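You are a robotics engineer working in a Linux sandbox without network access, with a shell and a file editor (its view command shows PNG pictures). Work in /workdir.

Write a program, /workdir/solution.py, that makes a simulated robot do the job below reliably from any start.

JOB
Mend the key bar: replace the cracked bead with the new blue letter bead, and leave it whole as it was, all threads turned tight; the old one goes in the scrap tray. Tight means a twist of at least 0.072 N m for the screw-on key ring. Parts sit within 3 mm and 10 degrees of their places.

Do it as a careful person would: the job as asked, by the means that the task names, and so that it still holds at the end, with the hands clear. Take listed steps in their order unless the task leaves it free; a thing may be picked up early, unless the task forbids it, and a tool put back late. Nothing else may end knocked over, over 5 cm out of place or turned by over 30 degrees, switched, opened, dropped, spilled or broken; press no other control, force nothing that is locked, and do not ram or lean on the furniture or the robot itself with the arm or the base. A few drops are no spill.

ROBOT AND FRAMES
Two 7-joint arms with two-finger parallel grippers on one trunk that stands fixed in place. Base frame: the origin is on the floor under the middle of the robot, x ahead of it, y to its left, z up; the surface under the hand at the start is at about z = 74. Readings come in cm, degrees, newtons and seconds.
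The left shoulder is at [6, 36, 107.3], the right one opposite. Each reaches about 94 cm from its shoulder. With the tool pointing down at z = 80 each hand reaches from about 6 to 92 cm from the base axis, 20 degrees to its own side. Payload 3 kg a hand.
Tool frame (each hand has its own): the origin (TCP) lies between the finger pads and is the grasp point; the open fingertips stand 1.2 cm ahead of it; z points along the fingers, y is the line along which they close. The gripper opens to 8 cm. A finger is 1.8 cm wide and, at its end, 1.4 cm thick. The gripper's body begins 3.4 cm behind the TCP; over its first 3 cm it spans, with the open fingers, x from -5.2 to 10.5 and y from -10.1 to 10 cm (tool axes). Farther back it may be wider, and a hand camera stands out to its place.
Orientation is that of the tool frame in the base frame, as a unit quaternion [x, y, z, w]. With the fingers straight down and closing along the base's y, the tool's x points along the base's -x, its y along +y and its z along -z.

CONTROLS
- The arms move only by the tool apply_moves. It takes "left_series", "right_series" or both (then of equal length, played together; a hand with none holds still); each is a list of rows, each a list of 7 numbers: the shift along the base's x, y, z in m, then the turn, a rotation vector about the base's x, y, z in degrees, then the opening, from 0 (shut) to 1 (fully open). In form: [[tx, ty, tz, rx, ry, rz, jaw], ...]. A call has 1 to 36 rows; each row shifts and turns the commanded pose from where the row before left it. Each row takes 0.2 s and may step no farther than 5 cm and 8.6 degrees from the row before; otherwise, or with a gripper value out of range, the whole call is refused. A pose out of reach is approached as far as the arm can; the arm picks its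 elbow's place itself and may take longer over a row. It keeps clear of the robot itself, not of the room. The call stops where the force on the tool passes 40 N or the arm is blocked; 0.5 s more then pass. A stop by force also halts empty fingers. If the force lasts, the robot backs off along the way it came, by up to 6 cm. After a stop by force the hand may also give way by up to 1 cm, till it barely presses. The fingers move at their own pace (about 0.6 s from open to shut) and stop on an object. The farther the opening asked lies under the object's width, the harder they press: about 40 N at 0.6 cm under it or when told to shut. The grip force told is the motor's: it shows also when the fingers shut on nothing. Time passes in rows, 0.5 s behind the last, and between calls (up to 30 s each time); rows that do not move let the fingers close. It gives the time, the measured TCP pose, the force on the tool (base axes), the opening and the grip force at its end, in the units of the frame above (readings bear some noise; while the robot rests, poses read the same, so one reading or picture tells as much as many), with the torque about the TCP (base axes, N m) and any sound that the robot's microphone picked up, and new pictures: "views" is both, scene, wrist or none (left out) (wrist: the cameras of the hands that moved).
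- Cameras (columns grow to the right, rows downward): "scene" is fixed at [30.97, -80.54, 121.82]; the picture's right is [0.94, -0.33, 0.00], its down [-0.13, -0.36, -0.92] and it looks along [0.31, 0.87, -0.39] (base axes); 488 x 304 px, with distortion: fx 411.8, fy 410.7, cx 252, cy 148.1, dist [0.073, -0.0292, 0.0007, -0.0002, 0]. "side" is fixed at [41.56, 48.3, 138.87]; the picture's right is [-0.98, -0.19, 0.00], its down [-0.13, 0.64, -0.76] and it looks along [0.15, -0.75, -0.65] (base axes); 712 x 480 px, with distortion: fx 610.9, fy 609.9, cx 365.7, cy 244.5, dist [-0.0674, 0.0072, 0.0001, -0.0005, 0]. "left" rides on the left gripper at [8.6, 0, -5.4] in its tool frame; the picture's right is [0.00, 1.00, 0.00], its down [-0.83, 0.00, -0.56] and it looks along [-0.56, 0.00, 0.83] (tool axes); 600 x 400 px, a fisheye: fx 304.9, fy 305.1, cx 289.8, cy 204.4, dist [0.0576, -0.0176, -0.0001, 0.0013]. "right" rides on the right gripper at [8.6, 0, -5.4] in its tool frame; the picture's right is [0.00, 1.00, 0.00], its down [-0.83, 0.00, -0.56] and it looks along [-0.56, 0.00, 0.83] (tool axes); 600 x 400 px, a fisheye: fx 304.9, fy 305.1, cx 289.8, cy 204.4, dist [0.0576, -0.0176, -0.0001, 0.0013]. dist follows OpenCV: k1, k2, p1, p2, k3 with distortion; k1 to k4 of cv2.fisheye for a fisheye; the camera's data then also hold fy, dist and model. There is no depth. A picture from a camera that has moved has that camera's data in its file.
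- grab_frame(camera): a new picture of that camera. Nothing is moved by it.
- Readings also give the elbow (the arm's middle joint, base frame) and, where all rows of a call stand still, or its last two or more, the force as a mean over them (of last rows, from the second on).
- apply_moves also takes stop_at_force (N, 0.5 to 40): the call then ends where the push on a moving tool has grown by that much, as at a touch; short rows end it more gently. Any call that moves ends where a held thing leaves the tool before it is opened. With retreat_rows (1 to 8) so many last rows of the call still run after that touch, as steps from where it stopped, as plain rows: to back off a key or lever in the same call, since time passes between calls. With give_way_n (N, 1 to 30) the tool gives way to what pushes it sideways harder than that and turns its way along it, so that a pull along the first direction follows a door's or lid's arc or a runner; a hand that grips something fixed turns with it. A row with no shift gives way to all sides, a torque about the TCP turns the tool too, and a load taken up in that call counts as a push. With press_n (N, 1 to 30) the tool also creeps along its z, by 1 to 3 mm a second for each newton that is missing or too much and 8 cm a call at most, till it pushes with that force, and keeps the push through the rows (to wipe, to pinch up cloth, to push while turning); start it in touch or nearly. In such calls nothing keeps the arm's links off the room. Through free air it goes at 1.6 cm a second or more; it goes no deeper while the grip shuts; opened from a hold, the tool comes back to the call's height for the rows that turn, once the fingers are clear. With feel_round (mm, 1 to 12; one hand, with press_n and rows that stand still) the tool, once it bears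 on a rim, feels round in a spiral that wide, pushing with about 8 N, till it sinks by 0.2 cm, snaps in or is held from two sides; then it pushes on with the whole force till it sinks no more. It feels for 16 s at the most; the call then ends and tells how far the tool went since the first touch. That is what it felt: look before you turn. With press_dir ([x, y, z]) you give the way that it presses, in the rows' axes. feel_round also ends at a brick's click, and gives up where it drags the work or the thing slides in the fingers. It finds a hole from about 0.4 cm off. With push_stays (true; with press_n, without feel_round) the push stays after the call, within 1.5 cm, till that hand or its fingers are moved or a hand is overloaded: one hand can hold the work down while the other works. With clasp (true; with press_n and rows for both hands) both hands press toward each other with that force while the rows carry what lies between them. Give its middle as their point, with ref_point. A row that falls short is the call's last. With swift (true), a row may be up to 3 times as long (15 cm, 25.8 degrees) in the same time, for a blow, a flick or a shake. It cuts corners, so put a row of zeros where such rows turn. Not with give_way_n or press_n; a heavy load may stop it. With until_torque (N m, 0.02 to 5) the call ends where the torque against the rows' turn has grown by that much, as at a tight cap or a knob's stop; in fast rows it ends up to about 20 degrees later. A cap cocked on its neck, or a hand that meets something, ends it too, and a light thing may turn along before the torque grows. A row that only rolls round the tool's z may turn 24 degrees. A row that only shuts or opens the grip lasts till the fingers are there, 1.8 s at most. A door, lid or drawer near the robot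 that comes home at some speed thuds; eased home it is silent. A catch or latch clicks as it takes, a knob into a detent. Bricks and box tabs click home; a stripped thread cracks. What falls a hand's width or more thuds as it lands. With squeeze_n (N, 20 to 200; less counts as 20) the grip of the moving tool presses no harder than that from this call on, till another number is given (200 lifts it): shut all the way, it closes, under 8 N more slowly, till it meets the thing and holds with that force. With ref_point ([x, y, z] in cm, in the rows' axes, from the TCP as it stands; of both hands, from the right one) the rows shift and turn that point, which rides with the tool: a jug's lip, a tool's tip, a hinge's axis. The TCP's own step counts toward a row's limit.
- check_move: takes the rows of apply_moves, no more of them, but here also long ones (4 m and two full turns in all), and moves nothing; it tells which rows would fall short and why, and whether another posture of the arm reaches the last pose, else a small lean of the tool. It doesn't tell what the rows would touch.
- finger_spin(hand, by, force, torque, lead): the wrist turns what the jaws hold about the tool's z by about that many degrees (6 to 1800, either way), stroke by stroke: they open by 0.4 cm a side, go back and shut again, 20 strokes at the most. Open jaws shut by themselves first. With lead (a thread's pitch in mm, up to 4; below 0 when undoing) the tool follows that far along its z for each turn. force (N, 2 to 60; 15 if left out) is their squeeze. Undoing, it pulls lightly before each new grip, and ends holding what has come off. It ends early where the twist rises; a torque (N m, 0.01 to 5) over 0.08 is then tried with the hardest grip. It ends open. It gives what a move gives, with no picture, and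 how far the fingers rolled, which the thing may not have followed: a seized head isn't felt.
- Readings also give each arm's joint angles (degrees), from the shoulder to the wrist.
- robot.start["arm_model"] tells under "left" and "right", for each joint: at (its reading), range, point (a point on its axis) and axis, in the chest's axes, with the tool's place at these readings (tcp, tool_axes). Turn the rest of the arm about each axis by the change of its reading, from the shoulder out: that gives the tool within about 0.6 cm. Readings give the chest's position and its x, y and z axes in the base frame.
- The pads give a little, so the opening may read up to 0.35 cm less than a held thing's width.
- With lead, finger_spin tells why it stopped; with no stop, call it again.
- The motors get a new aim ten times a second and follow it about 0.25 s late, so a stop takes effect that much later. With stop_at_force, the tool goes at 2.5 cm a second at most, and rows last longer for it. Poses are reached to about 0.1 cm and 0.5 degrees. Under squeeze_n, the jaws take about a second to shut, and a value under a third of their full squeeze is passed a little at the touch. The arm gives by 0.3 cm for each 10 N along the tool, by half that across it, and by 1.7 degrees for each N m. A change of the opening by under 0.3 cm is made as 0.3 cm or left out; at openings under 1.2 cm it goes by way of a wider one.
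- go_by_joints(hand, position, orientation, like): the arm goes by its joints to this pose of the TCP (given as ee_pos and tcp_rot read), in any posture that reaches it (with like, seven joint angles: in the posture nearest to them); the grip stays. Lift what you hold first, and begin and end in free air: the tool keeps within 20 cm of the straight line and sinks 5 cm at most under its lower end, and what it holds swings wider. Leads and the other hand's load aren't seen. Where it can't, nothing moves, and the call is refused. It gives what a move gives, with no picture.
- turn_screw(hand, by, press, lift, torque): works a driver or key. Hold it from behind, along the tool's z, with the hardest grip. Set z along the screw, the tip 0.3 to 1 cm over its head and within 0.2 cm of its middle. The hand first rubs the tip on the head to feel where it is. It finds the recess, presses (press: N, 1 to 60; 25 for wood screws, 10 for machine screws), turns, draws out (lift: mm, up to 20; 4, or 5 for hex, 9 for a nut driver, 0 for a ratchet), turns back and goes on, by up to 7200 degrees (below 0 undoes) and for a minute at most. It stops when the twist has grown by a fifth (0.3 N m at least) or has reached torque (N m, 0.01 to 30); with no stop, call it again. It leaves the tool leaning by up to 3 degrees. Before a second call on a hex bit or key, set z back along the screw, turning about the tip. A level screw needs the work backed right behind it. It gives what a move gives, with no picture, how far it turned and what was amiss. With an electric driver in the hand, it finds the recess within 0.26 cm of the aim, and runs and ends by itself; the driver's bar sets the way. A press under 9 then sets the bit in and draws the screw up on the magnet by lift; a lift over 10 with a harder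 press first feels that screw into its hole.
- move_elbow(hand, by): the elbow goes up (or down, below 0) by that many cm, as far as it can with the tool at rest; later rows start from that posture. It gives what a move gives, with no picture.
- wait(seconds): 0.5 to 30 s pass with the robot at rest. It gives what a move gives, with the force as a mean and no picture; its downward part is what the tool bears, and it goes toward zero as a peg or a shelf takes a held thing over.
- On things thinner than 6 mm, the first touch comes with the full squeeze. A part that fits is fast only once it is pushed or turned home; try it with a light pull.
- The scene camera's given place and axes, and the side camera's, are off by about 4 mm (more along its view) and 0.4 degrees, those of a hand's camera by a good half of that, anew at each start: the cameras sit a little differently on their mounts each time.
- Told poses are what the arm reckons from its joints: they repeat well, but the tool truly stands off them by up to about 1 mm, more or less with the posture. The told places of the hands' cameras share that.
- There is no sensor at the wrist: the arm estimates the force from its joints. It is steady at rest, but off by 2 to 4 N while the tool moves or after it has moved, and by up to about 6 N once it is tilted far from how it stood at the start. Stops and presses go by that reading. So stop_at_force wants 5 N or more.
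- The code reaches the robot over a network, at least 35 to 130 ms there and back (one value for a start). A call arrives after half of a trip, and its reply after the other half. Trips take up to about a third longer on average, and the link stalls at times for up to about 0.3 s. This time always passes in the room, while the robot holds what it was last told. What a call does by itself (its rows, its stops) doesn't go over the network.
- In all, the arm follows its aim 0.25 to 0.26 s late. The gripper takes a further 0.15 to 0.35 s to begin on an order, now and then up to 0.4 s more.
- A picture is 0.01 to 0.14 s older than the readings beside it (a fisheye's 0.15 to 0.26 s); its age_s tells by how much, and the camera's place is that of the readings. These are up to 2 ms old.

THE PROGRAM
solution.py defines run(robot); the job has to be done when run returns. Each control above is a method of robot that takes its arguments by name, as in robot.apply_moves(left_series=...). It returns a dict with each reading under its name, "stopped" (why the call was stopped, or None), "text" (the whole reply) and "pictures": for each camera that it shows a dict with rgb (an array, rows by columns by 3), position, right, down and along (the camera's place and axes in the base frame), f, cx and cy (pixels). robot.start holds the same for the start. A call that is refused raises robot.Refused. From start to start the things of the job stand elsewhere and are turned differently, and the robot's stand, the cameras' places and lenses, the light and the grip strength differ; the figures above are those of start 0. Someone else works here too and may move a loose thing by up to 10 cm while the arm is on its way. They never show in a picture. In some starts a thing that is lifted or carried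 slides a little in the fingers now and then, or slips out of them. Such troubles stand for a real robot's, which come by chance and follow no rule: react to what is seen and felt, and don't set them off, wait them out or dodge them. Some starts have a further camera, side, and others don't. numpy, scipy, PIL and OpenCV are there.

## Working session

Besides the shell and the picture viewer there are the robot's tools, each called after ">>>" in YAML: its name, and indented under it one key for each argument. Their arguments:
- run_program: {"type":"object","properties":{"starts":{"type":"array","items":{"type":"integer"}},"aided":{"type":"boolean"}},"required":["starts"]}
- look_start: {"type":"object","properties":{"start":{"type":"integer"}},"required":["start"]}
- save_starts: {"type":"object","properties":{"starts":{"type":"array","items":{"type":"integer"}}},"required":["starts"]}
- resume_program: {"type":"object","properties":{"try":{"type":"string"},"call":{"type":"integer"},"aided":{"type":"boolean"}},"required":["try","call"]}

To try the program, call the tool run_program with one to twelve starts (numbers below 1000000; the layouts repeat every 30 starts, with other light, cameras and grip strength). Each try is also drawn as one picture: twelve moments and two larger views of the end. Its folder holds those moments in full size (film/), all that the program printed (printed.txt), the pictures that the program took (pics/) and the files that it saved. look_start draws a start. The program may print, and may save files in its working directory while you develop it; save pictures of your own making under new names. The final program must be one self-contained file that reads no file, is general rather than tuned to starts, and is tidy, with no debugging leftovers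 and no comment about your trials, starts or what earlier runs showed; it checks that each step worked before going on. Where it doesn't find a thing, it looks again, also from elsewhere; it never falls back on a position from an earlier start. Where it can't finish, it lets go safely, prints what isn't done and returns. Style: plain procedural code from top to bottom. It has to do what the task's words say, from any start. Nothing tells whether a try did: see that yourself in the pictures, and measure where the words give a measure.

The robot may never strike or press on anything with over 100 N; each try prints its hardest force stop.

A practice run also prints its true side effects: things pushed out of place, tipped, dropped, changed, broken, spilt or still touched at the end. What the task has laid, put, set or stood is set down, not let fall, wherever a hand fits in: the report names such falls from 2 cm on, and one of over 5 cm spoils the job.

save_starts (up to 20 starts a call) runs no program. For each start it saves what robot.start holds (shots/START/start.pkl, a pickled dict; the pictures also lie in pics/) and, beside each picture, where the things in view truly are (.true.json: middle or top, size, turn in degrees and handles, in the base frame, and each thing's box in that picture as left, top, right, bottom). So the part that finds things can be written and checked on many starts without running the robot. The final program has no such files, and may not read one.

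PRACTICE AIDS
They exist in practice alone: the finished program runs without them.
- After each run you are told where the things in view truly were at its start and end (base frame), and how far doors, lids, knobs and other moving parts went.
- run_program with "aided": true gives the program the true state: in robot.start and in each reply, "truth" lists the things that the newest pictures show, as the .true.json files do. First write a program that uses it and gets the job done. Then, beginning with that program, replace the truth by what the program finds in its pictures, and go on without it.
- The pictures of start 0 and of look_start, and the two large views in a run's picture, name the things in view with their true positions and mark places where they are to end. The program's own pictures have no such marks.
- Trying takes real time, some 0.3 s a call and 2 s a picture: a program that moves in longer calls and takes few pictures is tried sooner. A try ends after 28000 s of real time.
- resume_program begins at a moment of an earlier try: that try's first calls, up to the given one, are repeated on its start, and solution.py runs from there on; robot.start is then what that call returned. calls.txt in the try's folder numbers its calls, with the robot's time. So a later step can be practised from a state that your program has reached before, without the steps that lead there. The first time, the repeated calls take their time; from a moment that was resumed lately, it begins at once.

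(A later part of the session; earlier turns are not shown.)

```bash
cd /workdir && cat build.sh && cat dev/a_head.py dev/b_move.py
```

```text
#!/bin/bash
cd /workdir
if [ "$1" = final ]; then cat dev/[a-f]_*.py | grep -v '#DEV$' > solution.py
else cat dev/[a-f]_*.py dev/wrap.py $2 > solution.py; fi
python3 -m pyflakes solution.py 2>/dev/null; python3 -m py_compile solution.py; wc -l solution.py
"""Mend the key bar: swap its cracked bead for the new blue one.

Lengths are in cm, angles in degrees, all in the base frame. A part's pose is
(x, y, height of its underside, yaw). A hand's pose is (x, y, z, yaw, lean):
at yaw 0 its camera is on the robot's side, and a positive lean tips the
fingers toward the camera's side, which lifts the camera.
"""
import itertools
import math
import re
import time

import cv2
import numpy as np
from scipy.ndimage import maximum_filter1d
from scipy.optimize import least_squares
from scipy.spatial.transform import Rotation

TABLE = 74.0
BOARD = TABLE + 0.9
TRAY_FLOOR = TABLE + 0.4
TRAY_RIM = TABLE + 2.2
TRAY_HALF = np.array([5.0, 4.0])
STAND = [((5.5, 1.15), TABLE + 0.6), ((3.5, 3.0), TABLE + 1.2), ((2.0, 2.0), TABLE + 2.7)]
ROD_TOP = TABLE + 12.7
THREAD_START = TABLE + 12.35
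SEAT = {'cracked': TABLE + 8.3, 'new': TABLE + 8.3, 'red': TABLE + 9.7, 'star': TABLE + 11.1, 'ring': TABLE + 12.0}
LOW = TABLE + 6.2
OVER_ROD = ROD_TOP + 2.9
OVER_RING = ROD_TOP + 6.0
HIGH = TABLE + 36.0
SURVEY = [(50, -26), (66, -26), (66, 0), (50, 0)]
REST = {'left': (42, 36), 'right': (42, -36)}

# For each part: hue, spread of hue and least saturation with the table taken as grey, the turn that
# leaves it looking the same, its width in the jaws, the TCP's height over its underside and the opening for it.
NAME = {'ring': 'key ring', 'star': 'star bead', 'red': 'red bead', 'cracked': 'cracked bead', 'new': 'new bead'}
CUBES = ('cracked', 'new', 'red')
COLOUR = {'ring': (42, 17, 0.3), 'toppled': (42, 17, 0.3), 'star': (341, 22, 0.28), 'star over red': (335, 20, 0.32),
          'red': (357, 20, 0.42), 'cracked': (208, 20, 0.43), 'new': (208, 20, 0.43)}
PERIOD = {'ring': 180, 'toppled': 360, 'star': 72, **dict.fromkeys(CUBES, 90)}
WIDTH = {'ring': 1.41, 'star': 2.26, **dict.fromkeys(CUBES, 1.35)}
GRIP_HEIGHT = {'ring': 1.62, 'toppled': 1.31, 'star': 1.36, **dict.fromkeys(CUBES, 1.45)}
OPEN = {'ring': 3.7, 'toppled': 4.2, 'star': 3.7, **dict.fromkeys(CUBES, 3.0)}
STAR_OFF_CENTRE = 0.12
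HOOP_MIDDLE = 2.57
PITCH = 0.07
TIGHT = 0.11
TIGHTENING_TURN = 26
SOCKET_PLAY = 4
SEARCH = [(0, 0), (0.14, 0), (-0.14, 0), (0, 0.13), (0, -0.13), (0.28, 0), (-0.28, 0)]

# Ways to stand up what lies on its side: the lean to take it, the lean to put it down, its place along the pads.
TIPPING = {'toppled': [(-28, 58, 0.55), (48, -38, -0.6)], **dict.fromkeys(CUBES, [(-20, 44, 0.0), (40, -24, -0.4)])}

# Middle of a finger pad as the hand camera sees it with the jaws wide open, in the tool frame.
PAD = np.array([0.333, 4.382, 0.155])
UP = np.array([0.0, 0.0, 1.0])

state = {}


def circle(count, radius, first=0.0):
    angles = np.radians(first + np.arange(count) * 360 / count)
    return radius * np.stack([np.cos(angles), np.sin(angles)], axis=1)


def prism(outline, low, high):
    return np.array([[x, y, z] for x, y in outline for z in (low, high)])


def block(xs, ys, zs):
    return np.stack(np.meshgrid(xs, ys, zs), axis=-1).reshape(-1, 3)


# Points whose hull is each part's shape ('toppled' is the ring on its side), and the directions to compare outlines in.
CUBE = np.vstack([block((-1, 1), (-1, 1), (-1, 1)) * (0.57 + 0.13 * axis) for axis in np.eye(3)]) + 0.7 * UP
HOOP = np.array([[(1.17 + a) * c, b, HOOP_MIDDLE + (1.17 + a) * s] for c, s in circle(28, 1) for a, b in circle(8, 0.19)])
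RING = np.vstack([prism(circle(20, 0.71), 0, 1.38), HOOP])
SHAPE = {'ring': RING, 'toppled': Rotation.from_euler('zy', [90, 99], degrees=True).apply(RING - HOOP_MIDDLE * UP) + 0.51 * UP,
         'star': prism(circle(5, 1.29, -90), 0.17, 0.65), **dict.fromkeys(CUBES, CUBE)}
COMPASS = circle(24, 1)

# Points on the hand behind its fingers, in the tool frame: body, box, camera and neck; and points round the wrist joint.
BODY = np.vstack([block(np.linspace(-2.3, 2.3, 5), np.linspace(-10.1, 10.1, 21), [-3.4, -4.7]),
                  block([-3.3, 3.3], np.linspace(-10.1, 10.1, 21), [-5.8, -7.3, -8.8, -10.3]),
                  block([-5.3, -4.0], [-1.5, 0, 1.5], [-4.4, -6.0, -7.5, -9.0]),
                  [(x, y, z) for x, z in ((9.6, -4.5), (11, -6.7), (7.5, -6), (6, -7), (4.5, -8), (9.5, -9)) for y in (-1.5, 0, 1.5)],
                  prism(circle(20, 4.8), -11.5, -14), prism(circle(20, 5.6), -16.5, -19), prism(circle(20, 5.6), -22, -25)])
WRIST = np.vstack([prism(circle(12, 6.5), 0, -2.5), prism(circle(8, 4.0), -5.0, -6.0)])


def heading(yaw):
    return np.array([math.cos(math.radians(yaw)), math.sin(math.radians(yaw))])


def yaw_of(way):
    return math.degrees(math.atan2(way[1], way[0]))


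def nearest(yaw, period, wanted):
    return yaw + period * round((wanted - yaw) / period)


def apart(a, b):
    return float(np.linalg.norm(np.asarray(a)[:2] - np.asarray(b)[:2]))


def beyond(places, middle, yaw, half):
    """How far these places lie outside a rectangle; below 0 inside it."""
    return (np.abs((places[..., :2] - middle[:2]) @ np.array([heading(yaw), heading(yaw + 90)]).T) - half).max(axis=-1)


# ---------------------------------------------------------------- the arm and the room

def reading(name):
    return state['readings'][state['hand'] + '_' + name]


def tcp():
    return np.array(reading('ee_pos'), float)


def aim():
    return state['aim'][state['hand']].copy()


def attitude(yaw, lean):
    return Rotation.from_euler('ZY', [yaw, lean + 180], degrees=True)


def shoulder():
    return state['shoulder'][state['hand']]


def bearing(xy):
    return yaw_of(np.asarray(xy)[:2] - shoulder()[:2])


def easy_yaw():
    return 90 if state['hand'] == 'right' else -90


def middle_yaw(xy):
    """The yaw in the middle of the hand's range over this place."""
    return bearing(xy) + easy_yaw() / 2


def wrist(pose):
    axis = attitude(*pose[3:]).apply(UP)
    neck = np.asarray(pose[:3]) - 20.7 * axis
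    inward = np.cross(np.cross(axis, shoulder() - neck), axis)
    return neck + 8.8 * inward / np.linalg.norm(inward)


def within_reach(pose):
    """Whether the arm's lengths and its last joint allow this pose."""
    low, high = state['roll_range'][state['hand']]
    return (low + 12 < (bearing(pose) - pose[3]) * np.sign(easy_yaw()) < high - 12
            and np.linalg.norm(wrist(pose) - shoulder()) < 71.8)


def finger_points(pose, gap):
    across = gap / 2 + np.linspace(0.2, 1.4, 4)
    return pose[:3] + attitude(*pose[3:]).apply(block(np.linspace(-0.9, 0.9, 5), [*across, *-across], [1.2, 0, -1.7]))


def body_points(pose):
    return np.vstack([pose[:3] + attitude(*pose[3:]).apply(BODY), wrist(pose) + WRIST])


def before_card(xy):
    foot, behind = state['card']
    return (foot - np.asarray(xy)[..., :2]) @ behind


def tall_things(places, margin):
    """The height of the bar and of the sloping card over these places, both grown by the margin."""
    bar = np.where(np.linalg.norm(places[..., :2] - state['rod'], axis=-1) < 1.3 + margin, ROD_TOP + margin, TABLE)
    return np.maximum(bar, TABLE + np.minimum((margin + 0.3 - before_card(places)) * 2.7, 27))


def lowest(pose):
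    """The least height at which the hand, placed and turned like this, passes safely over everything."""
    points = np.vstack([finger_points(pose, 2.0), body_points(pose)])
    return pose[2] + np.max(np.maximum(tall_things(points, 1.6), LOW - 1.2) - points[:, 2])


# ---------------------------------------------------------------- moving

def take_aim_from_readings():
    """Notes the measured pose as the commanded one, as the robot does after a stop."""
    turn = Rotation.from_quat(reading('tcp_rot'))
    yaw, lean, _ = (turn * attitude(0, 0).inv()).as_euler('ZYX', degrees=True)
    state['aim'][state['hand']] = np.array([*tcp(), nearest(yaw, 360, middle_yaw(tcp())), lean])
    state['turn'][state['hand']] = turn


def rows_along(way, step, turn_step):
    """Rows from the commanded pose straight through each pose of the way, with shifts in whole tenths of a mm."""
    rows, start, before = [], aim(), state['turn'][state['hand']]
    for goal in way:
        change, askew = goal - start, (before * attitude(*start[3:]).inv()).as_rotvec()
        only_rolls = np.abs([*change[:3], start[4], goal[4], *askew]).max() < 0.005
        turn = (np.linalg.norm(change[3:]) + math.degrees(np.linalg.norm(askew))) / max(turn_step, 22.5 * only_rolls)
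        count = max(1, math.ceil(max(np.linalg.norm(change[:3]) / step, turn) - 1e-6))
        shares = np.arange(count + 1) / count
        shifts = np.diff(np.round(start[:3] - aim()[:3] + np.outer(shares, change[:3]), 2), axis=0) / 100
        for share, shift in zip(shares[1:], shifts):
            after = Rotation.from_rotvec(askew * (1 - share)) * attitude(*(start + share * change)[3:])
            roll = (after * before.inv()).as_rotvec(degrees=True)
            rows.append([*shift.round(4).tolist(), *roll.tolist(), state['gap'][state['hand']] / 8])
            before = after
        start = goal
    return rows


def follow(way, step=3.0, guard=None):
    """Moves the hand through these poses. Gives the reason for a stop, or None."""
    hand, rows = state['hand'], rows_along(way, step, 8.0)
    options = {'stop_at_force': guard} if guard else {}
    for first in range(0, len(rows), 36):
        reply = state['robot'].apply_moves(**{hand + '_series': rows[first:first + 36]}, **options)
        state['readings'].update(reply)
        if reply['stopped']:
            if 'as far along' in reply['stopped']:
                state['aim'][hand][2] = tcp()[2]
            else:
                take_aim_from_readings()
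            return reply['stopped']
    state['aim'][hand], state['turn'][hand] = way[-1], attitude(*way[-1][3:])
    return None


def go(xy=None, z=None, yaw=None, lean=None, gap=None, step=3.0):
    """A straight move through free air, taken up again if it is interrupted. What is left out stays."""
    goal = aim()
    for index, value in ((slice(0, 2), xy), (2, z), (3, yaw), (4, lean)):
        if value is not None:
            goal[index] = value
    if gap is not None:
        state['gap'][state['hand']] = float(gap)
    if all(follow([goal], step) for _ in range(3)):
        raise RuntimeError('the arm is blocked')


def lower(z, step=0.5):
    """Goes down by feel; tells whether the hand got there. A stop without a lasting push is passed over."""
    for _ in range(3):
        stop = follow([aim() + np.eye(5)[2] * (z - aim()[2])], step, guard=7)
        if not stop or 'left the tool' in stop:
            return not stop
        touched = tcp()[2]
        if touched < z + 0.08:
            return True
        follow([aim() - np.eye(5)[2] * min(0.4, touched - z)], 0.07, guard=7)
        if tcp()[2] > touched - 0.12:
            return False
    return False


def rise():
    if aim()[2] < OVER_RING - 0.05:
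        go(z=OVER_RING)


def drawn_in(xy):
    return shoulder()[:2] + min(apart(xy, shoulder()), 72) * heading(bearing(xy))


def travel(xy, z, yaw, lean=0.0):
    """Goes across at height z, and higher where something tall is in the way. Stops where a held part is lost.

    At the edge of its reach the hand does its turning farther in."""
    held = state['held']
    for _ in range(3):
        corners = np.array([[*aim()[:2], z, *aim()[3:]], [*xy, z, yaw, lean]])
        if not all(within_reach(pose) for pose in np.linspace(*corners, 12)):
            corners = np.array([corners[0], *[[*drawn_in(pose), *pose[2:]] for pose in corners], corners[1]])
        way = np.vstack([np.linspace(a, b, 2 + int(max(apart(a, b) / 2.2, np.linalg.norm((b - a)[3:]) / 7.9)))
                         for a, b in zip(corners, corners[1:])])
        way[:, 2] = maximum_filter1d([max(z, lowest(pose)) for pose in way], 3)
        if not follow(way) or held and not carries(held):
            return
    raise RuntimeError('the arm is blocked')


def settle(xy):
    """Brings the measured TCP onto xy, ending with a downward step like the descent that follows."""
    for _ in range(3):
        error = np.asarray(xy) - tcp()[:2]
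        if np.linalg.norm(error) < 0.04:
            return
        z = aim()[2]
        go(xy=aim()[:2] + error, z=z + 0.15)
        go(z=z)


def holds(kind):
    """Whether the jaws stand at this part's proper width."""
    return abs(reading('finger_gap') - WIDTH[kind]) < 0.2


def carries(kind):
    """Whether the part is still in the jaws, in any way. If it is gone, notes where that happened."""
    if state['held'] == kind and reading('finger_gap') < 0.15:
        note('LOST', kind, tcp(), held=kind)  #DEV
        state['held'], state['loose'][kind] = None, np.array([*tcp()[:2], TABLE, 0])
    return state['held'] == kind


def arm_agrees(pose):
    rows = rows_along([pose], 10.0, 30.0)
    short = re.search(r'fall short: row ([\d, ]+)', state['robot'].check_move(**{state['hand'] + '_series': rows})['text'])
    return not short or int(short[1].split(',')[-1]) < len(rows)


def rest():
    rise()
    if aim()[2] < HIGH - 8:
        go(xy=drawn_in(aim()) - 4 * heading(bearing(aim())), z=HIGH - 8)
    go(xy=REST[state['hand']], z=HIGH, yaw=0, lean=0, gap=8.0, step=4.0)


def use(hand):
    """Sends the working hand away and goes on with the other."""
    if hand != state['hand']:
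        rest()
        state['hand'] = hand
        if hand not in state['lens']:
            survey(SURVEY[:1:-1])
```

```bash
cd /workdir && cat dev/c_see.py dev/d_plan.py
```

```text
# ---------------------------------------------------------------- seeing

def distortion(pic, angle):
    return 1 + sum(k * angle ** (2 * n + 2) for n, k in enumerate(pic['dist']))


def axes(pic):
    return np.array([pic['right'], pic['down'], pic['along']])


def project(pic, points):
    seen = (np.asarray(points, float) - pic['position']) @ axes(pic).T
    radius = np.hypot(seen[..., 0], seen[..., 1]) + 1e-9
    angle = np.arctan2(radius, seen[..., 2])
    scale = angle * distortion(pic, angle) / radius
    return seen[..., :2] * scale[..., None] * (pic['f'], pic['fy']) + (pic['cx'], pic['cy'])


def at_height(pic, pixel, z):
    """The point at height z that this pixel shows."""
    flat = (np.asarray(pixel) - (pic['cx'], pic['cy'])) / (pic['f'], pic['fy'])
    angle = radius = np.linalg.norm(flat) + 1e-9
    for _ in range(6):
        angle = radius / distortion(pic, angle)
    ray = np.array([*(flat * math.sin(angle) / radius), math.cos(angle)]) @ axes(pic)
    return pic['position'] + ray * (z - pic['position'][2]) / min(ray[2], -0.05)


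def sample(pic, points, image=None):
    pixels = project(pic, points).astype(np.float32)
    return cv2.remap(pic['image'] if image is None else image, pixels[..., 0], pixels[..., 1], cv2.INTER_LINEAR)


def snapshot():
    time.sleep(0.3)
    return state['robot'].grab_frame(camera=state['hand'])['pictures'][state['hand']]


def develop(pic):
    gain, offset = state['lens'][state['hand']]
    return {**pic, 'position': pic['position'] + offset @ axes(pic),
            'image': cv2.GaussianBlur((pic['rgb'] * gain).astype(np.float32), (0, 0), 0.6)}


def look():
    return develop(snapshot())


def calibrate(pics):
    """White balance from the table's colour, and the camera's true place from the finger pads."""
    pixels = np.vstack([cv2.blur(pic['rgb'], (5, 5))[10:270:4, 100:500:4].reshape(-1, 3) for pic in pics]) + 1.0
    tint, middle = pixels[:, [0, 2]] / pixels[:, 1:2], np.array([1.03, 1.15])
    for radius in (0.12, 0.08, 0.05, 0.03, 0.03):
        table = (np.linalg.norm(tint - middle, axis=1) < radius) & (pixels[:, 1] > 50)
        middle = np.median(tint[table], axis=0)
    gain = 1 / (np.array([middle[0], 1, middle[1]]) * np.median(pixels[table, 1]))
    pic = pics[-1]
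    pads = tcp() + Rotation.from_quat(reading('tcp_rot')).apply([PAD * (1, -1, 1), PAD])
    brightest = cv2.GaussianBlur(np.max([(p['rgb'] * gain).mean(axis=2) for p in pics], axis=0), (0, 0), 0.8)
    seen = []
    for column, row in project(pic, pads).astype(int):
        window = brightest[row - 45:row + 60, column - 45:column + 45]
        dark = window < 0.6 * np.percentile(window, 8) + 0.4 * np.percentile(window, 65)
        dark = cv2.morphologyEx(dark.astype(np.uint8), cv2.MORPH_OPEN, np.ones((5, 5), np.uint8))
        _, _, sizes, centres = cv2.connectedComponentsWithStats(dark)
        seen.append(centres[1 + np.argmax(sizes[1:, 4])] + (column - 45, row - 45))
    offset = least_squares(lambda o: (project({**pic, 'position': pic['position'] + o @ axes(pic)}, pads) - seen).ravel(),
                           np.zeros(3)).x
    state['lens'][state['hand']] = gain, offset
    note('lens', 1 / gain, offset)  #DEV


def survey(places=SURVEY):
    """Pictures of the whole work place from high up."""
    pics = []
    rise()
    for xy in sorted([places, places[::-1]], key=lambda way: apart(way[0], aim()))[0]:
        go(xy=xy, z=HIGH, yaw=0, lean=0, step=4.0)
        pics.append(snapshot())
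    if state['hand'] not in state['lens']:
        calibrate(pics)
    return [develop(pic) for pic in pics]


def hsv(image):
    return cv2.split(cv2.cvtColor(np.maximum(image, 1e-3).astype(np.float32), cv2.COLOR_RGB2HSV))


def coloured(image, kind):
    wanted, spread, least = COLOUR[kind]
    hue, saturation, _ = hsv(image + 0.1)
    off = ((hue - wanted + 180) % 360 - 180) / spread
    return (saturation * (1 - off ** 2) > least).astype(np.uint8)


def shape_at(kind, pose):
    c, s = heading(pose[3])
    return SHAPE[kind] @ np.array([[c, s, 0], [-s, c, 0], [0, 0, 1]]) + pose[:3]


def outline(pic, kind, pose, margin):
    """How far the part's colour reaches in each direction, within a margin (cm) round its expected picture."""
    pixels = project(pic, shape_at(kind, pose))
    shown = ((pixels > 6) & (pixels < np.array(pic['rgb'].shape[1::-1]) - 7)).all(axis=1)
    shown = shown[(pixels @ COMPASS.T).argmax(axis=0)]
    if kind == 'star' and abs(pose[2] - SEAT['star']) < 1:
        kind, shown = 'star over red', shown & (COMPASS[:, 1] > -0.75)
    if shown.mean() < 0.45:
        return None
    margin = 1.5 + margin * pic['f'] / np.linalg.norm(pose[:3] - pic['position'])
    low = np.maximum(pixels.min(axis=0) - margin, 0).astype(int)
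    high = (pixels.max(axis=0) + margin).astype(int) + 1
    crop = cv2.resize(pic['image'][low[1]:high[1], low[0]:high[0]], None, fx=3, fy=3, interpolation=cv2.INTER_CUBIC)
    hull = cv2.convexHull(((pixels - low) * 3 + 1).astype(np.int32))
    inside = cv2.fillConvexPoly(np.zeros(crop.shape[:2], np.uint8), hull, 1)
    near = cv2.polylines(inside.copy(), [hull], True, 1, int(6 * margin))
    mask = cv2.morphologyEx(coloured(crop, kind) & near, cv2.MORPH_OPEN, np.ones((4, 4), np.uint8))
    _, labels = cv2.connectedComponents(cv2.dilate(mask, np.ones((9, 9), np.uint8)))
    covered = np.bincount(labels[(mask & inside) > 0], minlength=labels.max() + 1)
    if covered.sum() < 0.12 * inside.sum():
        return None
    points = (np.argwhere((covered > 0.15 * covered.max())[labels] & (mask > 0))[:, ::-1] - 1) / 3 + low
    return np.where(shown, (points @ COMPASS.T).max(axis=0) + 0.5, np.nan)


def fit(pics, kind, guess, margins):
    """Fits a part's pose to its outlines. Gives the misfit in pixels, endless if the part isn't there, and the pose."""
    pose, yaws = np.array(guess, float), np.arange(4) * PERIOD[kind] / 4
    for margin in margins:
        outlines = [outline(pic, kind, pose, margin) for pic in pics]
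        if any(seen is None for seen in outlines):
            return math.inf, pose

        def misfit(trial):
            expected = [(project(pic, shape_at(kind, trial)) @ COMPASS.T).max(axis=0) for pic in pics]
            return np.nan_to_num(np.ravel(expected) - np.ravel(outlines))

        best = min((least_squares(misfit, pose + (0, 0, 0, yaw), loss='soft_l1', f_scale=0.7, x_scale=(0.1, 0.1, 0.1, 5))
                    for yaw in yaws), key=lambda result: result.cost)
        pose, yaws = best.x, [0]
    pose[3] = nearest(pose[3], PERIOD[kind], guess[3])
    note('fit', kind, pose, round(np.percentile(np.abs(best.fun), 75), 1), part=kind, pose=pose)  #DEV
    return np.percentile(np.abs(best.fun), 75), pose


def sightings(pics, kind, z):
    """Places at height z where several pictures agree on a spot of the part's colour, the best seen first."""
    spots = []
    for index, pic in enumerate(pics):
        mask = cv2.morphologyEx(coloured(pic['image'], kind), cv2.MORPH_CLOSE, np.ones((5, 5), np.uint8))
        _, _, sizes, centres = cv2.connectedComponentsWithStats(mask)
        for size, centre in zip(sizes[1:, 4], centres[1:]):
            point = at_height(pic, centre, z)
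            area = size * (np.linalg.norm(point - pic['position']) / pic['f']) ** 2
            if size >= 6 and 0.25 < area < 9 and apart(point, pic['position']) < 60:
                spots.append((index, point[:2]))
    groups = [{index: other for index, other in spots if apart(other, point) < 1.3} for _, point in spots]
    places = []
    for group in sorted(groups, key=len, reverse=True):
        place = np.mean(list(group.values()), axis=0)
        if len(group) >= min(2, len(pics)) and all(apart(place, other) > 2 for other in places):
            places.append(place)
    return places


def faces(pose):
    return [UP, *(np.array([*heading(pose[3] + turn), 0]) for turn in (0, 90, 180, 270))]


def lettering(pics, pose, normal, top):
    """The white on one face of a cube, drawn with this direction as its top, and how squarely that face is seen."""
    middle = pose[:3] + 0.55 * UP + (0.68, 0.68, 0.85) * normal
    squareness = [(pic['position'] - middle) @ normal / np.linalg.norm(pic['position'] - middle) for pic in pics]
    steps = np.linspace(-0.8, 0.8, 33)
    image = sample(pics[np.argmax(squareness)], middle + steps[:, None, None] * top + steps[:, None] * np.cross(top, normal))
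    return image.min(axis=2) / np.median(image.max(axis=2)), max(squareness)


def learn_letter(pics, pose):
    image, _ = max((lettering(pics, pose, normal, UP) for normal in faces(pose)[1:]), key=lambda face: face[1])
    return image[5:-5, 5:-5]


def top_of_cube(pics, kind, pose):
    """The direction in which the tops of a cube's letters point. The blue letter reads the same upside down."""
    def likeness(top):
        seen = [lettering(pics, pose, normal, top) for normal in faces(pose) if abs(normal @ top) < 0.5]
        return sum((cv2.matchTemplate(image, state['letter'][kind], cv2.TM_CCOEFF_NORMED).max() - 0.65) * squareness
                   for image, squareness in seen if squareness > 0.3)

    note('letters', kind, np.round([likeness(top) for top in faces(pose) + [-UP]], 2))  #DEV
    return max(faces(pose) + [-UP] * (kind == 'red'), key=likeness)


def plan_view(pics, middle, half, cell, z, test):
    """For a square of cells at height z: the share of the pictures showing a cell in which it passes the test."""
    steps = np.arange(-half, half + cell / 2, cell)
    xs, ys = np.meshgrid(middle[0] + steps, middle[1] + steps, indexing='ij')
    points = np.dstack([xs, ys, np.full_like(xs, z)])
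    passed, shown = np.zeros(xs.shape), np.zeros(xs.shape)
    for pic in pics:
        column, row = np.moveaxis(project(pic, points), -1, 0)
        in_view = (column > 5) & (column < 580) & (row > 3) & (row < 280)
        passed += in_view & test(*hsv(sample(pic, points, cv2.GaussianBlur(pic['image'], (0, 0), 1.0))))
        shown += in_view
    return passed / np.maximum(shown, 1), points[..., :2]


def is_table(hue, saturation, value):
    return (value > 0.3) & ((saturation < 0.055) | ((saturation < 0.25) & (hue > 215) & (hue < 330)))


def is_board(hue, saturation, value):
    return (value > 0.3) & (hue > 35) & (hue < 74) & (saturation > 0.1) & (saturation < 0.6)


def is_paper(hue, saturation, value):
    return (value > 0.7) & (hue > 40) & (hue < 95) & (saturation > 0.07) & (saturation < 0.3)


def is_grey(hue, saturation, value):
    return (value > 0.15) & (hue > 74) & (hue < 135) & (saturation > 0.04) & (saturation < 0.25)


def find_card(pics):
    """The foot of the card behind the bar, as a point and the direction that leads behind it."""
    share, cells = plan_view(pics, state['rod'] + (14, 0), 24, 0.5, TABLE, is_paper)
    paper = (share > 0.6) & (cells[..., 0] > state['rod'][0] + 7)
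    paper = cv2.morphologyEx(paper.astype(np.uint8), cv2.MORPH_OPEN, np.ones((2, 2), np.uint8))
    count, labels, sizes, _ = cv2.connectedComponentsWithStats(cv2.dilate(paper, np.ones((2, 2), np.uint8)))
    if count < 2 or sizes[1:, 4].max() < 600:
        return state['rod'] + (60, 0), heading(0)
    points = cells[labels == 1 + np.argmax(sizes[1:, 4])]
    fronts = {yaw: np.percentile(points @ heading(yaw), 0.5) for yaw in range(-30, 31, 2)}
    yaw = max(fronts, key=lambda y: np.sum(points @ heading(y) < fronts[y] + 1.5))
    return fronts[yaw] * heading(yaw), heading(yaw)


def find_tray(pics, middle, half):
    """The pose of the grey rectangle that has the tray's size, or None."""
    share, cells = plan_view(pics, middle, half, 0.25, TRAY_RIM, is_grey)
    offsets = block(np.arange(-8, 8.1, 0.25), np.arange(-8, 8.1, 0.25), [0])[:, 1::-1]
    best_score, best = 0.55, None
    for yaw in range(0, 180, 5):
        outside = beyond(offsets, np.zeros(2), yaw, TRAY_HALF)
        inside, around = outside < -0.1, (outside > 0.1) & (outside < 1.1)
        score = cv2.filter2D(share, -1, (inside / inside.sum() - around / around.sum()).reshape(65, 65),
                             borderType=cv2.BORDER_CONSTANT)
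        if score.max() > best_score:
            best_score, best = score.max(), np.array([*cells.reshape(-1, 2)[score.argmax()], TRAY_FLOOR, yaw])
    note('tray', best, round(best_score, 2))  #DEV
    return best


def look_round(xy, z, yaw):
    """Two pictures from over a place, a quarter turn apart; the second is taken at the yaw given."""
    first = yaw + (90 if yaw < middle_yaw(xy) else -90)
    if apart(xy, aim()) > 1.5 or aim()[2] < z - 0.05 or abs(aim()[4]) > 2:
        travel(xy, z, first)
    go(yaw=first, lean=0)
    go(xy=xy, z=z)
    pics = [look()]
    go(yaw=yaw)
    return pics + [look()]


def side_view(pic, across, heights, ahead=0.0):
    """The picture of an upright sheet through the rod that faces the camera."""
    side = pic['right'][:2] / np.linalg.norm(pic['right'][:2])
    foot = state['rod'] + ahead * (pic['position'][:2] - state['rod']) / apart(pic['position'], state['rod'])
    return sample(pic, np.array([[[*(foot + offset * side), z] for offset in across] for z in heights])), side


def centre_on(pics, low, high, width):
    """Corrects the rod's place by the brass of this width that shows between two heights. Tells whether it did."""
    across, sides, offsets = np.arange(-1.2, 1.201, 0.02), [], []
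    for pic in pics:
        image, side = side_view(pic, across, np.linspace(low, high, 24))
        brass = [across[row > 0] for row in coloured(image, 'ring')]
        middles = [(row[0] + row[-1]) / 2 for row in brass if len(row) and abs(row[-1] - row[0] - width) < 0.18]
        note('side', len(middles), np.round(np.percentile(middles or [9], [10, 50, 90]), 3), np.median([np.ptp(r) for r in brass if len(r)] or [0]).round(2))  #DEV
        if len(middles) < 6:
            return False
        sides.append(side)
        offsets.append(np.median(middles))
    state['rod'] = state['rod'] + np.linalg.solve(sides, offsets)
    note('rod', state['rod'], rod=1)  #DEV
    return True


def star_under(pics, ring):
    """The yaw of the star bead, from those of its tips that show beside the ring's cap."""
    angles, pink, spots = [], [], circle(120, 1.05)
    for pic in pics:
        clear = np.abs(spots @ pic['right'][:2]) > 0.85
        image = sample(pic, np.pad(spots[clear], ((0, 0), (0, 1)))[None] + ring[:3] - 0.55 * UP)[0]
        angles += (3 * np.flatnonzero(clear)).tolist()
        pink += ((image[:, 0] - image[:, 1]) / image.sum(axis=1)).tolist()
    return max(range(54, 126), key=lambda yaw: np.corrcoef(pink, np.cos(5 * np.radians(np.array(angles) + 90 - yaw)))[0, 1])


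def jaw_middle():
    """How far the middle between the gripping fingers stands from the TCP along the tool's y."""
    pic, turn = look(), Rotation.from_quat(reading('tcp_rot'))
    finger = block(np.linspace(-0.8, 0.8, 9), reading('finger_gap') / 2 + np.arange(0.1, 1.6, 0.04), [0.2])

    def likeness(shift):
        both = [sample(pic, (tcp() + turn.apply(finger * (1, sign, 1) + (0, shift, 0)))[None]) for sign in (1, -1)]
        return np.corrcoef([np.sqrt(image.mean(axis=2)[0]) for image in both])[0, 1]

    note('jaw', round(max(np.arange(-0.2, 0.201, 0.01), key=likeness), 2))  #DEV
    return max(np.arange(-0.2, 0.201, 0.01), key=likeness)


# ---------------------------------------------------------------- choosing poses and places

def fixtures(places):
    """The height of the tray and of the bar's stand over these places, 0 elsewhere."""
    outside = beyond(places, state['tray'], state['tray'][3], TRAY_HALF)
    heights = np.where(outside < -0.5, TRAY_FLOOR, np.where(outside < 0.3, TRAY_RIM, 0))
    for half, top in STAND:
        heights = np.where(beyond(places, state['rod'], state['home']['ring'], half) < 0, top, heights)
    return heights


def ground_plan(pics, middle, part):
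    """Heights of what lies round a place, as (corner, cells), leaving out the part that is being handled."""
    table, cells = plan_view(pics, middle, 24, 0.25, TABLE, is_table)
    board, _ = plan_view(pics, middle, 24, 0.25, BOARD, is_board)
    heights = np.where(table > 0.3, TABLE, np.where(board > 0.3, BOARD, TABLE + 2.7)).astype(np.float32)
    heights = cv2.morphologyEx(heights, cv2.MORPH_CLOSE, np.ones((4, 4), np.uint8))
    if part != state['held']:
        heights[np.linalg.norm(cells - middle[:2], axis=-1) < OPEN[part] / 2 + 0.1] = middle[2]
    heights = np.where(fixtures(cells) > 0, fixtures(cells), heights)
    for kind, pose in state['loose'].items():
        if kind != part:
            heights[np.linalg.norm(cells - pose[:2], axis=-1) < 1.2] = pose[2] + SHAPE[kind][:, 2].max() + 0.2
    return cells[0, 0], np.maximum(cv2.dilate(heights, np.ones((3, 3), np.uint8)), tall_things(cells, 0))


def overlap(ground, pose, gap):
    """How much of the hand would be in the things round it at this pose; endless if that is the bar or the card."""
    (corner, heights), body = ground, body_points(pose) - 0.4 * UP
    if (body[:, 2] < tall_things(body, 0.5)).any():
        return math.inf
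    points = np.vstack([finger_points(pose, gap), body])
    rows, columns = np.clip(np.round((points[:, :2] - corner) / 0.25).astype(int), 0, len(heights) - 1).T
    return np.clip(heights[rows, columns] - points[:, 2], 0, 1).sum()


def choose(ground, options, limit):
    """Of options (reluctance, pose, gap, ...), the best one that the arm reaches, if its cost stays under the limit."""
    rated = [(option[0] + 2 * overlap(ground, *option[1:3]), option[1:]) for option in options if within_reach(option[1])]
    for cost, option in sorted(rated, key=lambda pair: pair[0])[:20]:
        if cost < limit and arm_agrees(option[0]):
            note('choice', len(rated), round(cost, 1), *option, round(overlap(ground, *option[:2]), 1))  #DEV
            return option
    note('nochoice', len(rated), limit, round(min([r[0] for r in rated] or [999]), 1))  #DEV
    return None


def yaws_like(yaw, period):
    return [nearest(yaw, period, 0) + turn for turn in np.arange(-360, 361, period)]


def pose_for(point, yaw, lean, hold):
    """The hand's pose that has this point at the place hold of the tool frame."""
    return np.array([*(point - attitude(yaw, lean).apply(hold)), yaw, lean])


def square_hold(kind):
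    return np.array([0, STAR_OFF_CENTRE * (kind == 'star'), 0.75])


def grips(shape, pose, leans=(0,), skews=(0,), shifts=(0,)):
    """Ways to take a part, as options whose last item is where in the tool frame the part is then held."""
    options, point = [], pose[:3] + (GRIP_HEIGHT[shape] - 0.75) * UP
    for lean, skew, shift in itertools.product(leans, skews, shifts):
        cos, sin = heading(lean)
        hold = square_hold(shape) + (shift, 0, 0.45 - (0.45 - 0.9 * abs(sin) - shift * sin) / cos)
        for yaw in yaws_like(pose[3] + skew, min(PERIOD[shape], 180)):
            reluctance = abs(lean) / 20 + abs(skew) / 20 + abs(shift) + 3 * max(0, hold[2] - 1.1) + abs(yaw - easy_yaw()) / 200
            options += [(reluctance + less, pose_for(point, yaw, lean, hold), OPEN[shape] - less, hold) for less in (0, 0.6)]
    return options


def free_spots():
    """Places on the bare table with room for the hand all round, the handiest first; the table's front is shunned."""
    share, cells = plan_view(state['views'], state['rod'], 22, 0.5, TABLE, is_table)
    free = (share > 0.4) & (fixtures(cells) == 0)
    room = 0.5 * cv2.distanceTransform(np.pad(free, 1).astype(np.uint8), cv2.DIST_L2, 5)[1:-1, 1:-1]
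    for kind, pose in state['loose'].items():
        if kind != state['held']:
            room = np.minimum(room, np.linalg.norm(cells - pose[:2], axis=-1) - 1.4)
    distance = np.linalg.norm(cells - state['rod'], axis=-1)
    usable = (distance > 11) & (distance < 22) & (before_card(cells) > 13) & (room > 2.5)
    for hand in ('right', state['hand']):
        usable &= np.linalg.norm(cells - state['shoulder'][hand][:2], axis=-1) < 76
    if not usable.any():
        raise RuntimeError('there is no free place on the table')
    trouble = abs(distance - 13.5) - 8 * np.minimum(room, 4.5) + 2 * np.maximum(state['rod'][0] - 7 - cells[..., 0], 0)
    return cells[usable][np.argsort(trouble[usable])]
```

```bash
cd /workdir && cat dev/e_parts.py
```

```text
# ---------------------------------------------------------------- loose parts

def over(xy):
    """The place nearest to xy over which the upright hand can turn freely."""
    place = np.array(xy[:2], float)
    for _ in range(60):
        if within_reach((*place, OVER_RING, 0, 0)) and before_card(place) > 8:
            break
        place -= heading(bearing(place))
    return place


def viewing_yaw(xy, change=0):
    """A yaw for looking round over this place; next to the bar, one that keeps the bar out of the way."""
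    middle, yaw = middle_yaw(xy), max(0, easy_yaw(), key=lambda end: abs(end - aim()[3]))
    if apart(xy, state['rod']) < 7.5:
        yaw = nearest(yaw_of(state['rod'] - xy[:2]), 360, middle)
        yaw += math.copysign(45, yaw - middle)
    return np.clip(yaw + change, middle - 130, middle + 130)


def candidates(pics, kind, near):
    """Sightings of a loose part that aren't something else, the nearest first."""
    others = state['others'] + [pose for other, pose in state['loose'].items() if other != kind and 'ring' not in (kind, other)]
    places = [place for place in sightings(pics, kind, TABLE + 1.3)
              if before_card(place) > -0.5 and apart(place, state['rod']) < 48
              and all(apart(place, other) > 1.2 for other in others)]
    return sorted(places, key=lambda place: apart(place, near))[:3]


def recognise(pics, kind, guess):
    """Notes the pose of a loose part seen near the guess. Gives its shape and the direction of its top, or None."""
    shapes, margins = (('ring', 'toppled'), (2.0, 0.8, 0.25)) if kind == 'ring' else ((kind,), (0.9, 0.25))
    misfit, pose, shape = min(((*fit(pics, shape, guess, margins), shape) for shape in shapes), key=lambda found: found[0])
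    if misfit > 4.5 or not TABLE - 1 < pose[2] < TABLE + 3.5:
        return None
    top = top_of_cube(pics, kind, pose) if kind in ('new', 'red') else faces(pose)[shape == 'toppled']
    felt = np.mean([is_board(*hsv(sample(pic, prism(pose[:2] + circle(24, 1.9), BOARD, BOARD)[None]))) for pic in pics])
    floor = max(BOARD if 2 * felt - 1 + (pose[2] - TABLE - 0.4) / 0.45 > 0 else TABLE, fixtures(pose))
    if apart(pose, state['rod']) > 6 and floor != TRAY_RIM or abs(pose[2] - floor) < 0.5:
        pose[2] = floor
    state['loose'][kind] = np.array([*pose[:2], max(pose[2], TABLE), pose[3]])
    return shape, top


def locate(kind):
    """Looks for a loose part where it was last, then all over. Gives the pictures that show it, its shape and its top."""
    places = [state['loose'][kind][:2]]
    for change in (0, 0, 45, -45):
        for place in places:
            pics = look_round(over(place), OVER_RING, viewing_yaw(place, change))
            for spot in candidates(pics, kind, place):
                found = recognise(pics, kind, (*spot, TABLE + 0.4, 0))
                if found:
                    return pics, *found
        state['views'] = survey([(x - abs(change) / 5, y + change / 3) for x, y in SURVEY])
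        places = candidates(state['views'], kind, state['loose'][kind]) or [state['loose'][kind][:2]]
    raise RuntimeError(f'the {NAME[kind]} is not to be found')


def look_closely(kind, shape, yaw):
    """Recognises a part anew from as low as the hand may turn."""
    pose = state['loose'][kind]
    z = max(pose[2] + SHAPE[shape][:, 2].max() + 4.2, *(lowest((*pose[:2], 0, any_yaw, 0)) for any_yaw in range(0, 360, 15)))
    go(gap=OPEN[shape])
    return recognise(look_round(pose[:2], z, yaw), kind, pose)


def take(kind, pose, gap):
    """Comes down to this pose and shuts the jaws. Tells whether they have something."""
    go(gap=gap)
    travel(pose[:2], LOW, *pose[3:])
    if lower(pose[2] + 2.0):
        settle(pose[:2])
        if lower(pose[2], step=0.3) or tcp()[2] < pose[2] + 0.45:
            go(gap=0)
            note('gripped', kind, reading('finger_gap'), reading('grip_force'), round(tcp()[2] - pose[2], 2), held=kind)  #DEV
            state['held'] = kind
    return carries(kind)


def set_down(kind, pose, gap):
    """Takes the held part to this pose, lowers it till it stands and lets go. Tells whether that worked."""
    travel(pose[:2], LOW, *pose[3:])
    if carries(kind) and lower(pose[2] + 1.0):
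        lower(pose[2] - 0.15, step=0.1)
    note('setting', kind, round(tcp()[2] - pose[2], 2), reading('wrist_force'), held=kind)  #DEV
    if not carries(kind) or tcp()[2] > pose[2] + (1.2 if holds(kind) else 3.0):
        rise()
        return False
    go(gap=gap)
    state['held'], state['loose'][kind] = None, np.array([*pose[:2], TABLE, 0])
    return True


def park(kind, height=None, lean=0.0, turn=0.0):
    """Puts the held part on a free spot, the TCP at this height over the table. Tells whether it wasn't lost."""
    z = TABLE + (height or GRIP_HEIGHT[kind])
    for attempt in range(4):
        if not carries(kind):
            return False
        spots, wanted = free_spots()[15 * attempt::30][:10], aim()[3] + turn
        options = [(rank / 2 + abs(yaw - nearest(wanted, 360, yaw)) / 60, np.array([*spot, z, yaw, lean]), reading('finger_gap') + 1.5)
                   for rank, spot in enumerate(spots) for yaw in yaws_like(wanted, 30)]
        choice = choose(ground_plan(state['views'], state['rod'], kind), options, 40) if options else None
        if choice and set_down(kind, *choice):
            return True
    if carries(kind):
        raise RuntimeError(f'the {NAME[kind]} could not be put down')
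    return False


def stand_up(kind, shape, top, ground):
    """Tips a part that lies the wrong way up over onto a free spot. Tells whether there was room to try."""
    options = [(*option, last) for first, last, shift in TIPPING[shape]
               for option in grips(shape, state['loose'][kind], (first,), shifts=(shift,))
               if np.sign(first - last) * heading(option[1][3]) @ top[:2] - top[2] > 0.9]
    choice = choose(ground, options, 6)
    if choice is None:
        return False
    pose, gap, hold, last = choice
    if take(kind, pose, gap):
        park(kind, pose_for(UP * (HOOP_MIDDLE + 0.1 if kind == 'ring' else 0.9), 0, last, hold)[2], last)
    return True


def bring_out(kind, shape, top, ground, tried):
    """Moves a part from an awkward place to a free spot, its top toward the robot if it lies on its side."""
    part, skews = state['loose'][kind], {'toppled': (25, 50), 'star': (12, 24), 'ring': (15, 30, 60, 90)}.get(shape, (10, 20, 30))
    options = grips(shape, part, (-28, -20, -10, 0, 10, 17, 23, 29, 35, 41, 47), (0, *skews, *np.negative(skews)), (-0.5, 0, 0.5))
    options = [(option[0] + 3 * sum(apart(option[1], old) < 1 and apart(option[1][3:], old[3:]) < 15 for old in tried), *option[1:])
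               for option in options]
    choice = choose(ground, options, 12 if 'left' not in state['lens'] and part[1] > -15 and apart(part, state['rod']) > 8 else 60)
    if choice is None:
        use('left' if state['hand'] == 'right' else 'right')
        return
    pose, gap, _ = choice
    tried.append(pose)
    if take(kind, pose, gap):
        park(kind, pose[2] - part[2], pose[4], 0 if top[2] else 180 - yaw_of(top))
        use('right')


def fetch(kind):
    """Takes a loose part so that it stands upright and centred between the jaws."""
    tried = []
    for _ in range(12):
        pics, shape, top = locate(kind)
        part, plain = state['loose'][kind], None
        ground = ground_plan(pics, part, kind)
        if state['hand'] == 'right' and apart(over(part), part) < 0.5:
            if shape == kind and apart(part, state['rod']) > 7.5:
                plain = choose(ground, grips(kind, part), 2.5)
            found = look_closely(kind, shape, plain[0][3] if plain else viewing_yaw(part))
            if found is None:
                continue
            shape, top = found
            if top[2] < 1 and stand_up(kind, shape, top, ground):
                continue
        if plain is None or top[2] < 1:
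            bring_out(kind, shape, top, ground, tried)
            continue
        pose = min((option[1] for option in grips(kind, state['loose'][kind])), key=lambda pose: abs(pose[3] - aim()[3]))
        if take(kind, pose, plain[1]) and holds(kind):
            return
        state['held'] = None
        go(gap=plain[1])
    raise RuntimeError(f'the {NAME[kind]} could not be picked up')


def look_for_tray():
    """Makes sure where the tray is: looks where it was last, then all over."""
    travel(over(state['tray']), LOW + 4, 0)
    tray = find_tray([look()], state['tray'], 12)
    for shift in (0, 14, -14):
        if tray is not None and (shift or apart(tray, state['tray']) < 2):
            break
        state['views'] = survey([(x, y + shift) for x, y in SURVEY])
        tray = find_tray(state['views'], state['rod'] + (0, 3 + shift), 30)
    if tray is None:
        raise RuntimeError('the scrap tray is not to be found')
    state['tray'] = tray


def lay_in_tray():
    """Lays the held cracked bead in the tray. Tells whether it wasn't lost."""
    for _ in range(3):
        look_for_tray()
        if not carries('cracked'):
            return False
        tray, options = state['tray'], []
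        for a, b, lean in itertools.product((0, -1, 1, -2, 2, -3, 3), (0, -1, 1, -2, 2), (0, -10, 10, -18, 20, 28, 36)):
            point = (*(tray[:2] + a * heading(tray[3]) + b * heading(tray[3] + 90)), TRAY_FLOOR + 0.7 * np.abs(heading(lean)).sum())
            options += [(math.hypot(a, b) / 2 + abs(lean) / 12 + abs(yaw - aim()[3]) / 200,
                         pose_for(point, yaw, lean, square_hold('cracked')), 2.3) for yaw in yaws_like(tray[3], 30)]
        choice = choose(ground_plan(state['views'], tray, 'cracked'), options, 60)
        if choice is None:
            raise RuntimeError('the scrap tray is out of reach')
        if set_down('cracked', *choice):
            return True
    return park('cracked')


def see_to_scrap():
    """Makes sure that the cracked bead lies in the tray."""
    for _ in range(5):
        tray = find_tray(locate('cracked')[0], state['tray'], 12)
        tray = state['tray'] if tray is None else tray
        if beyond(state['loose']['cracked'], tray, tray[3], TRAY_HALF) < -0.4:
            return
        fetch('cracked')
        lay_in_tray()
    raise RuntimeError('the cracked bead is not in the tray')
```

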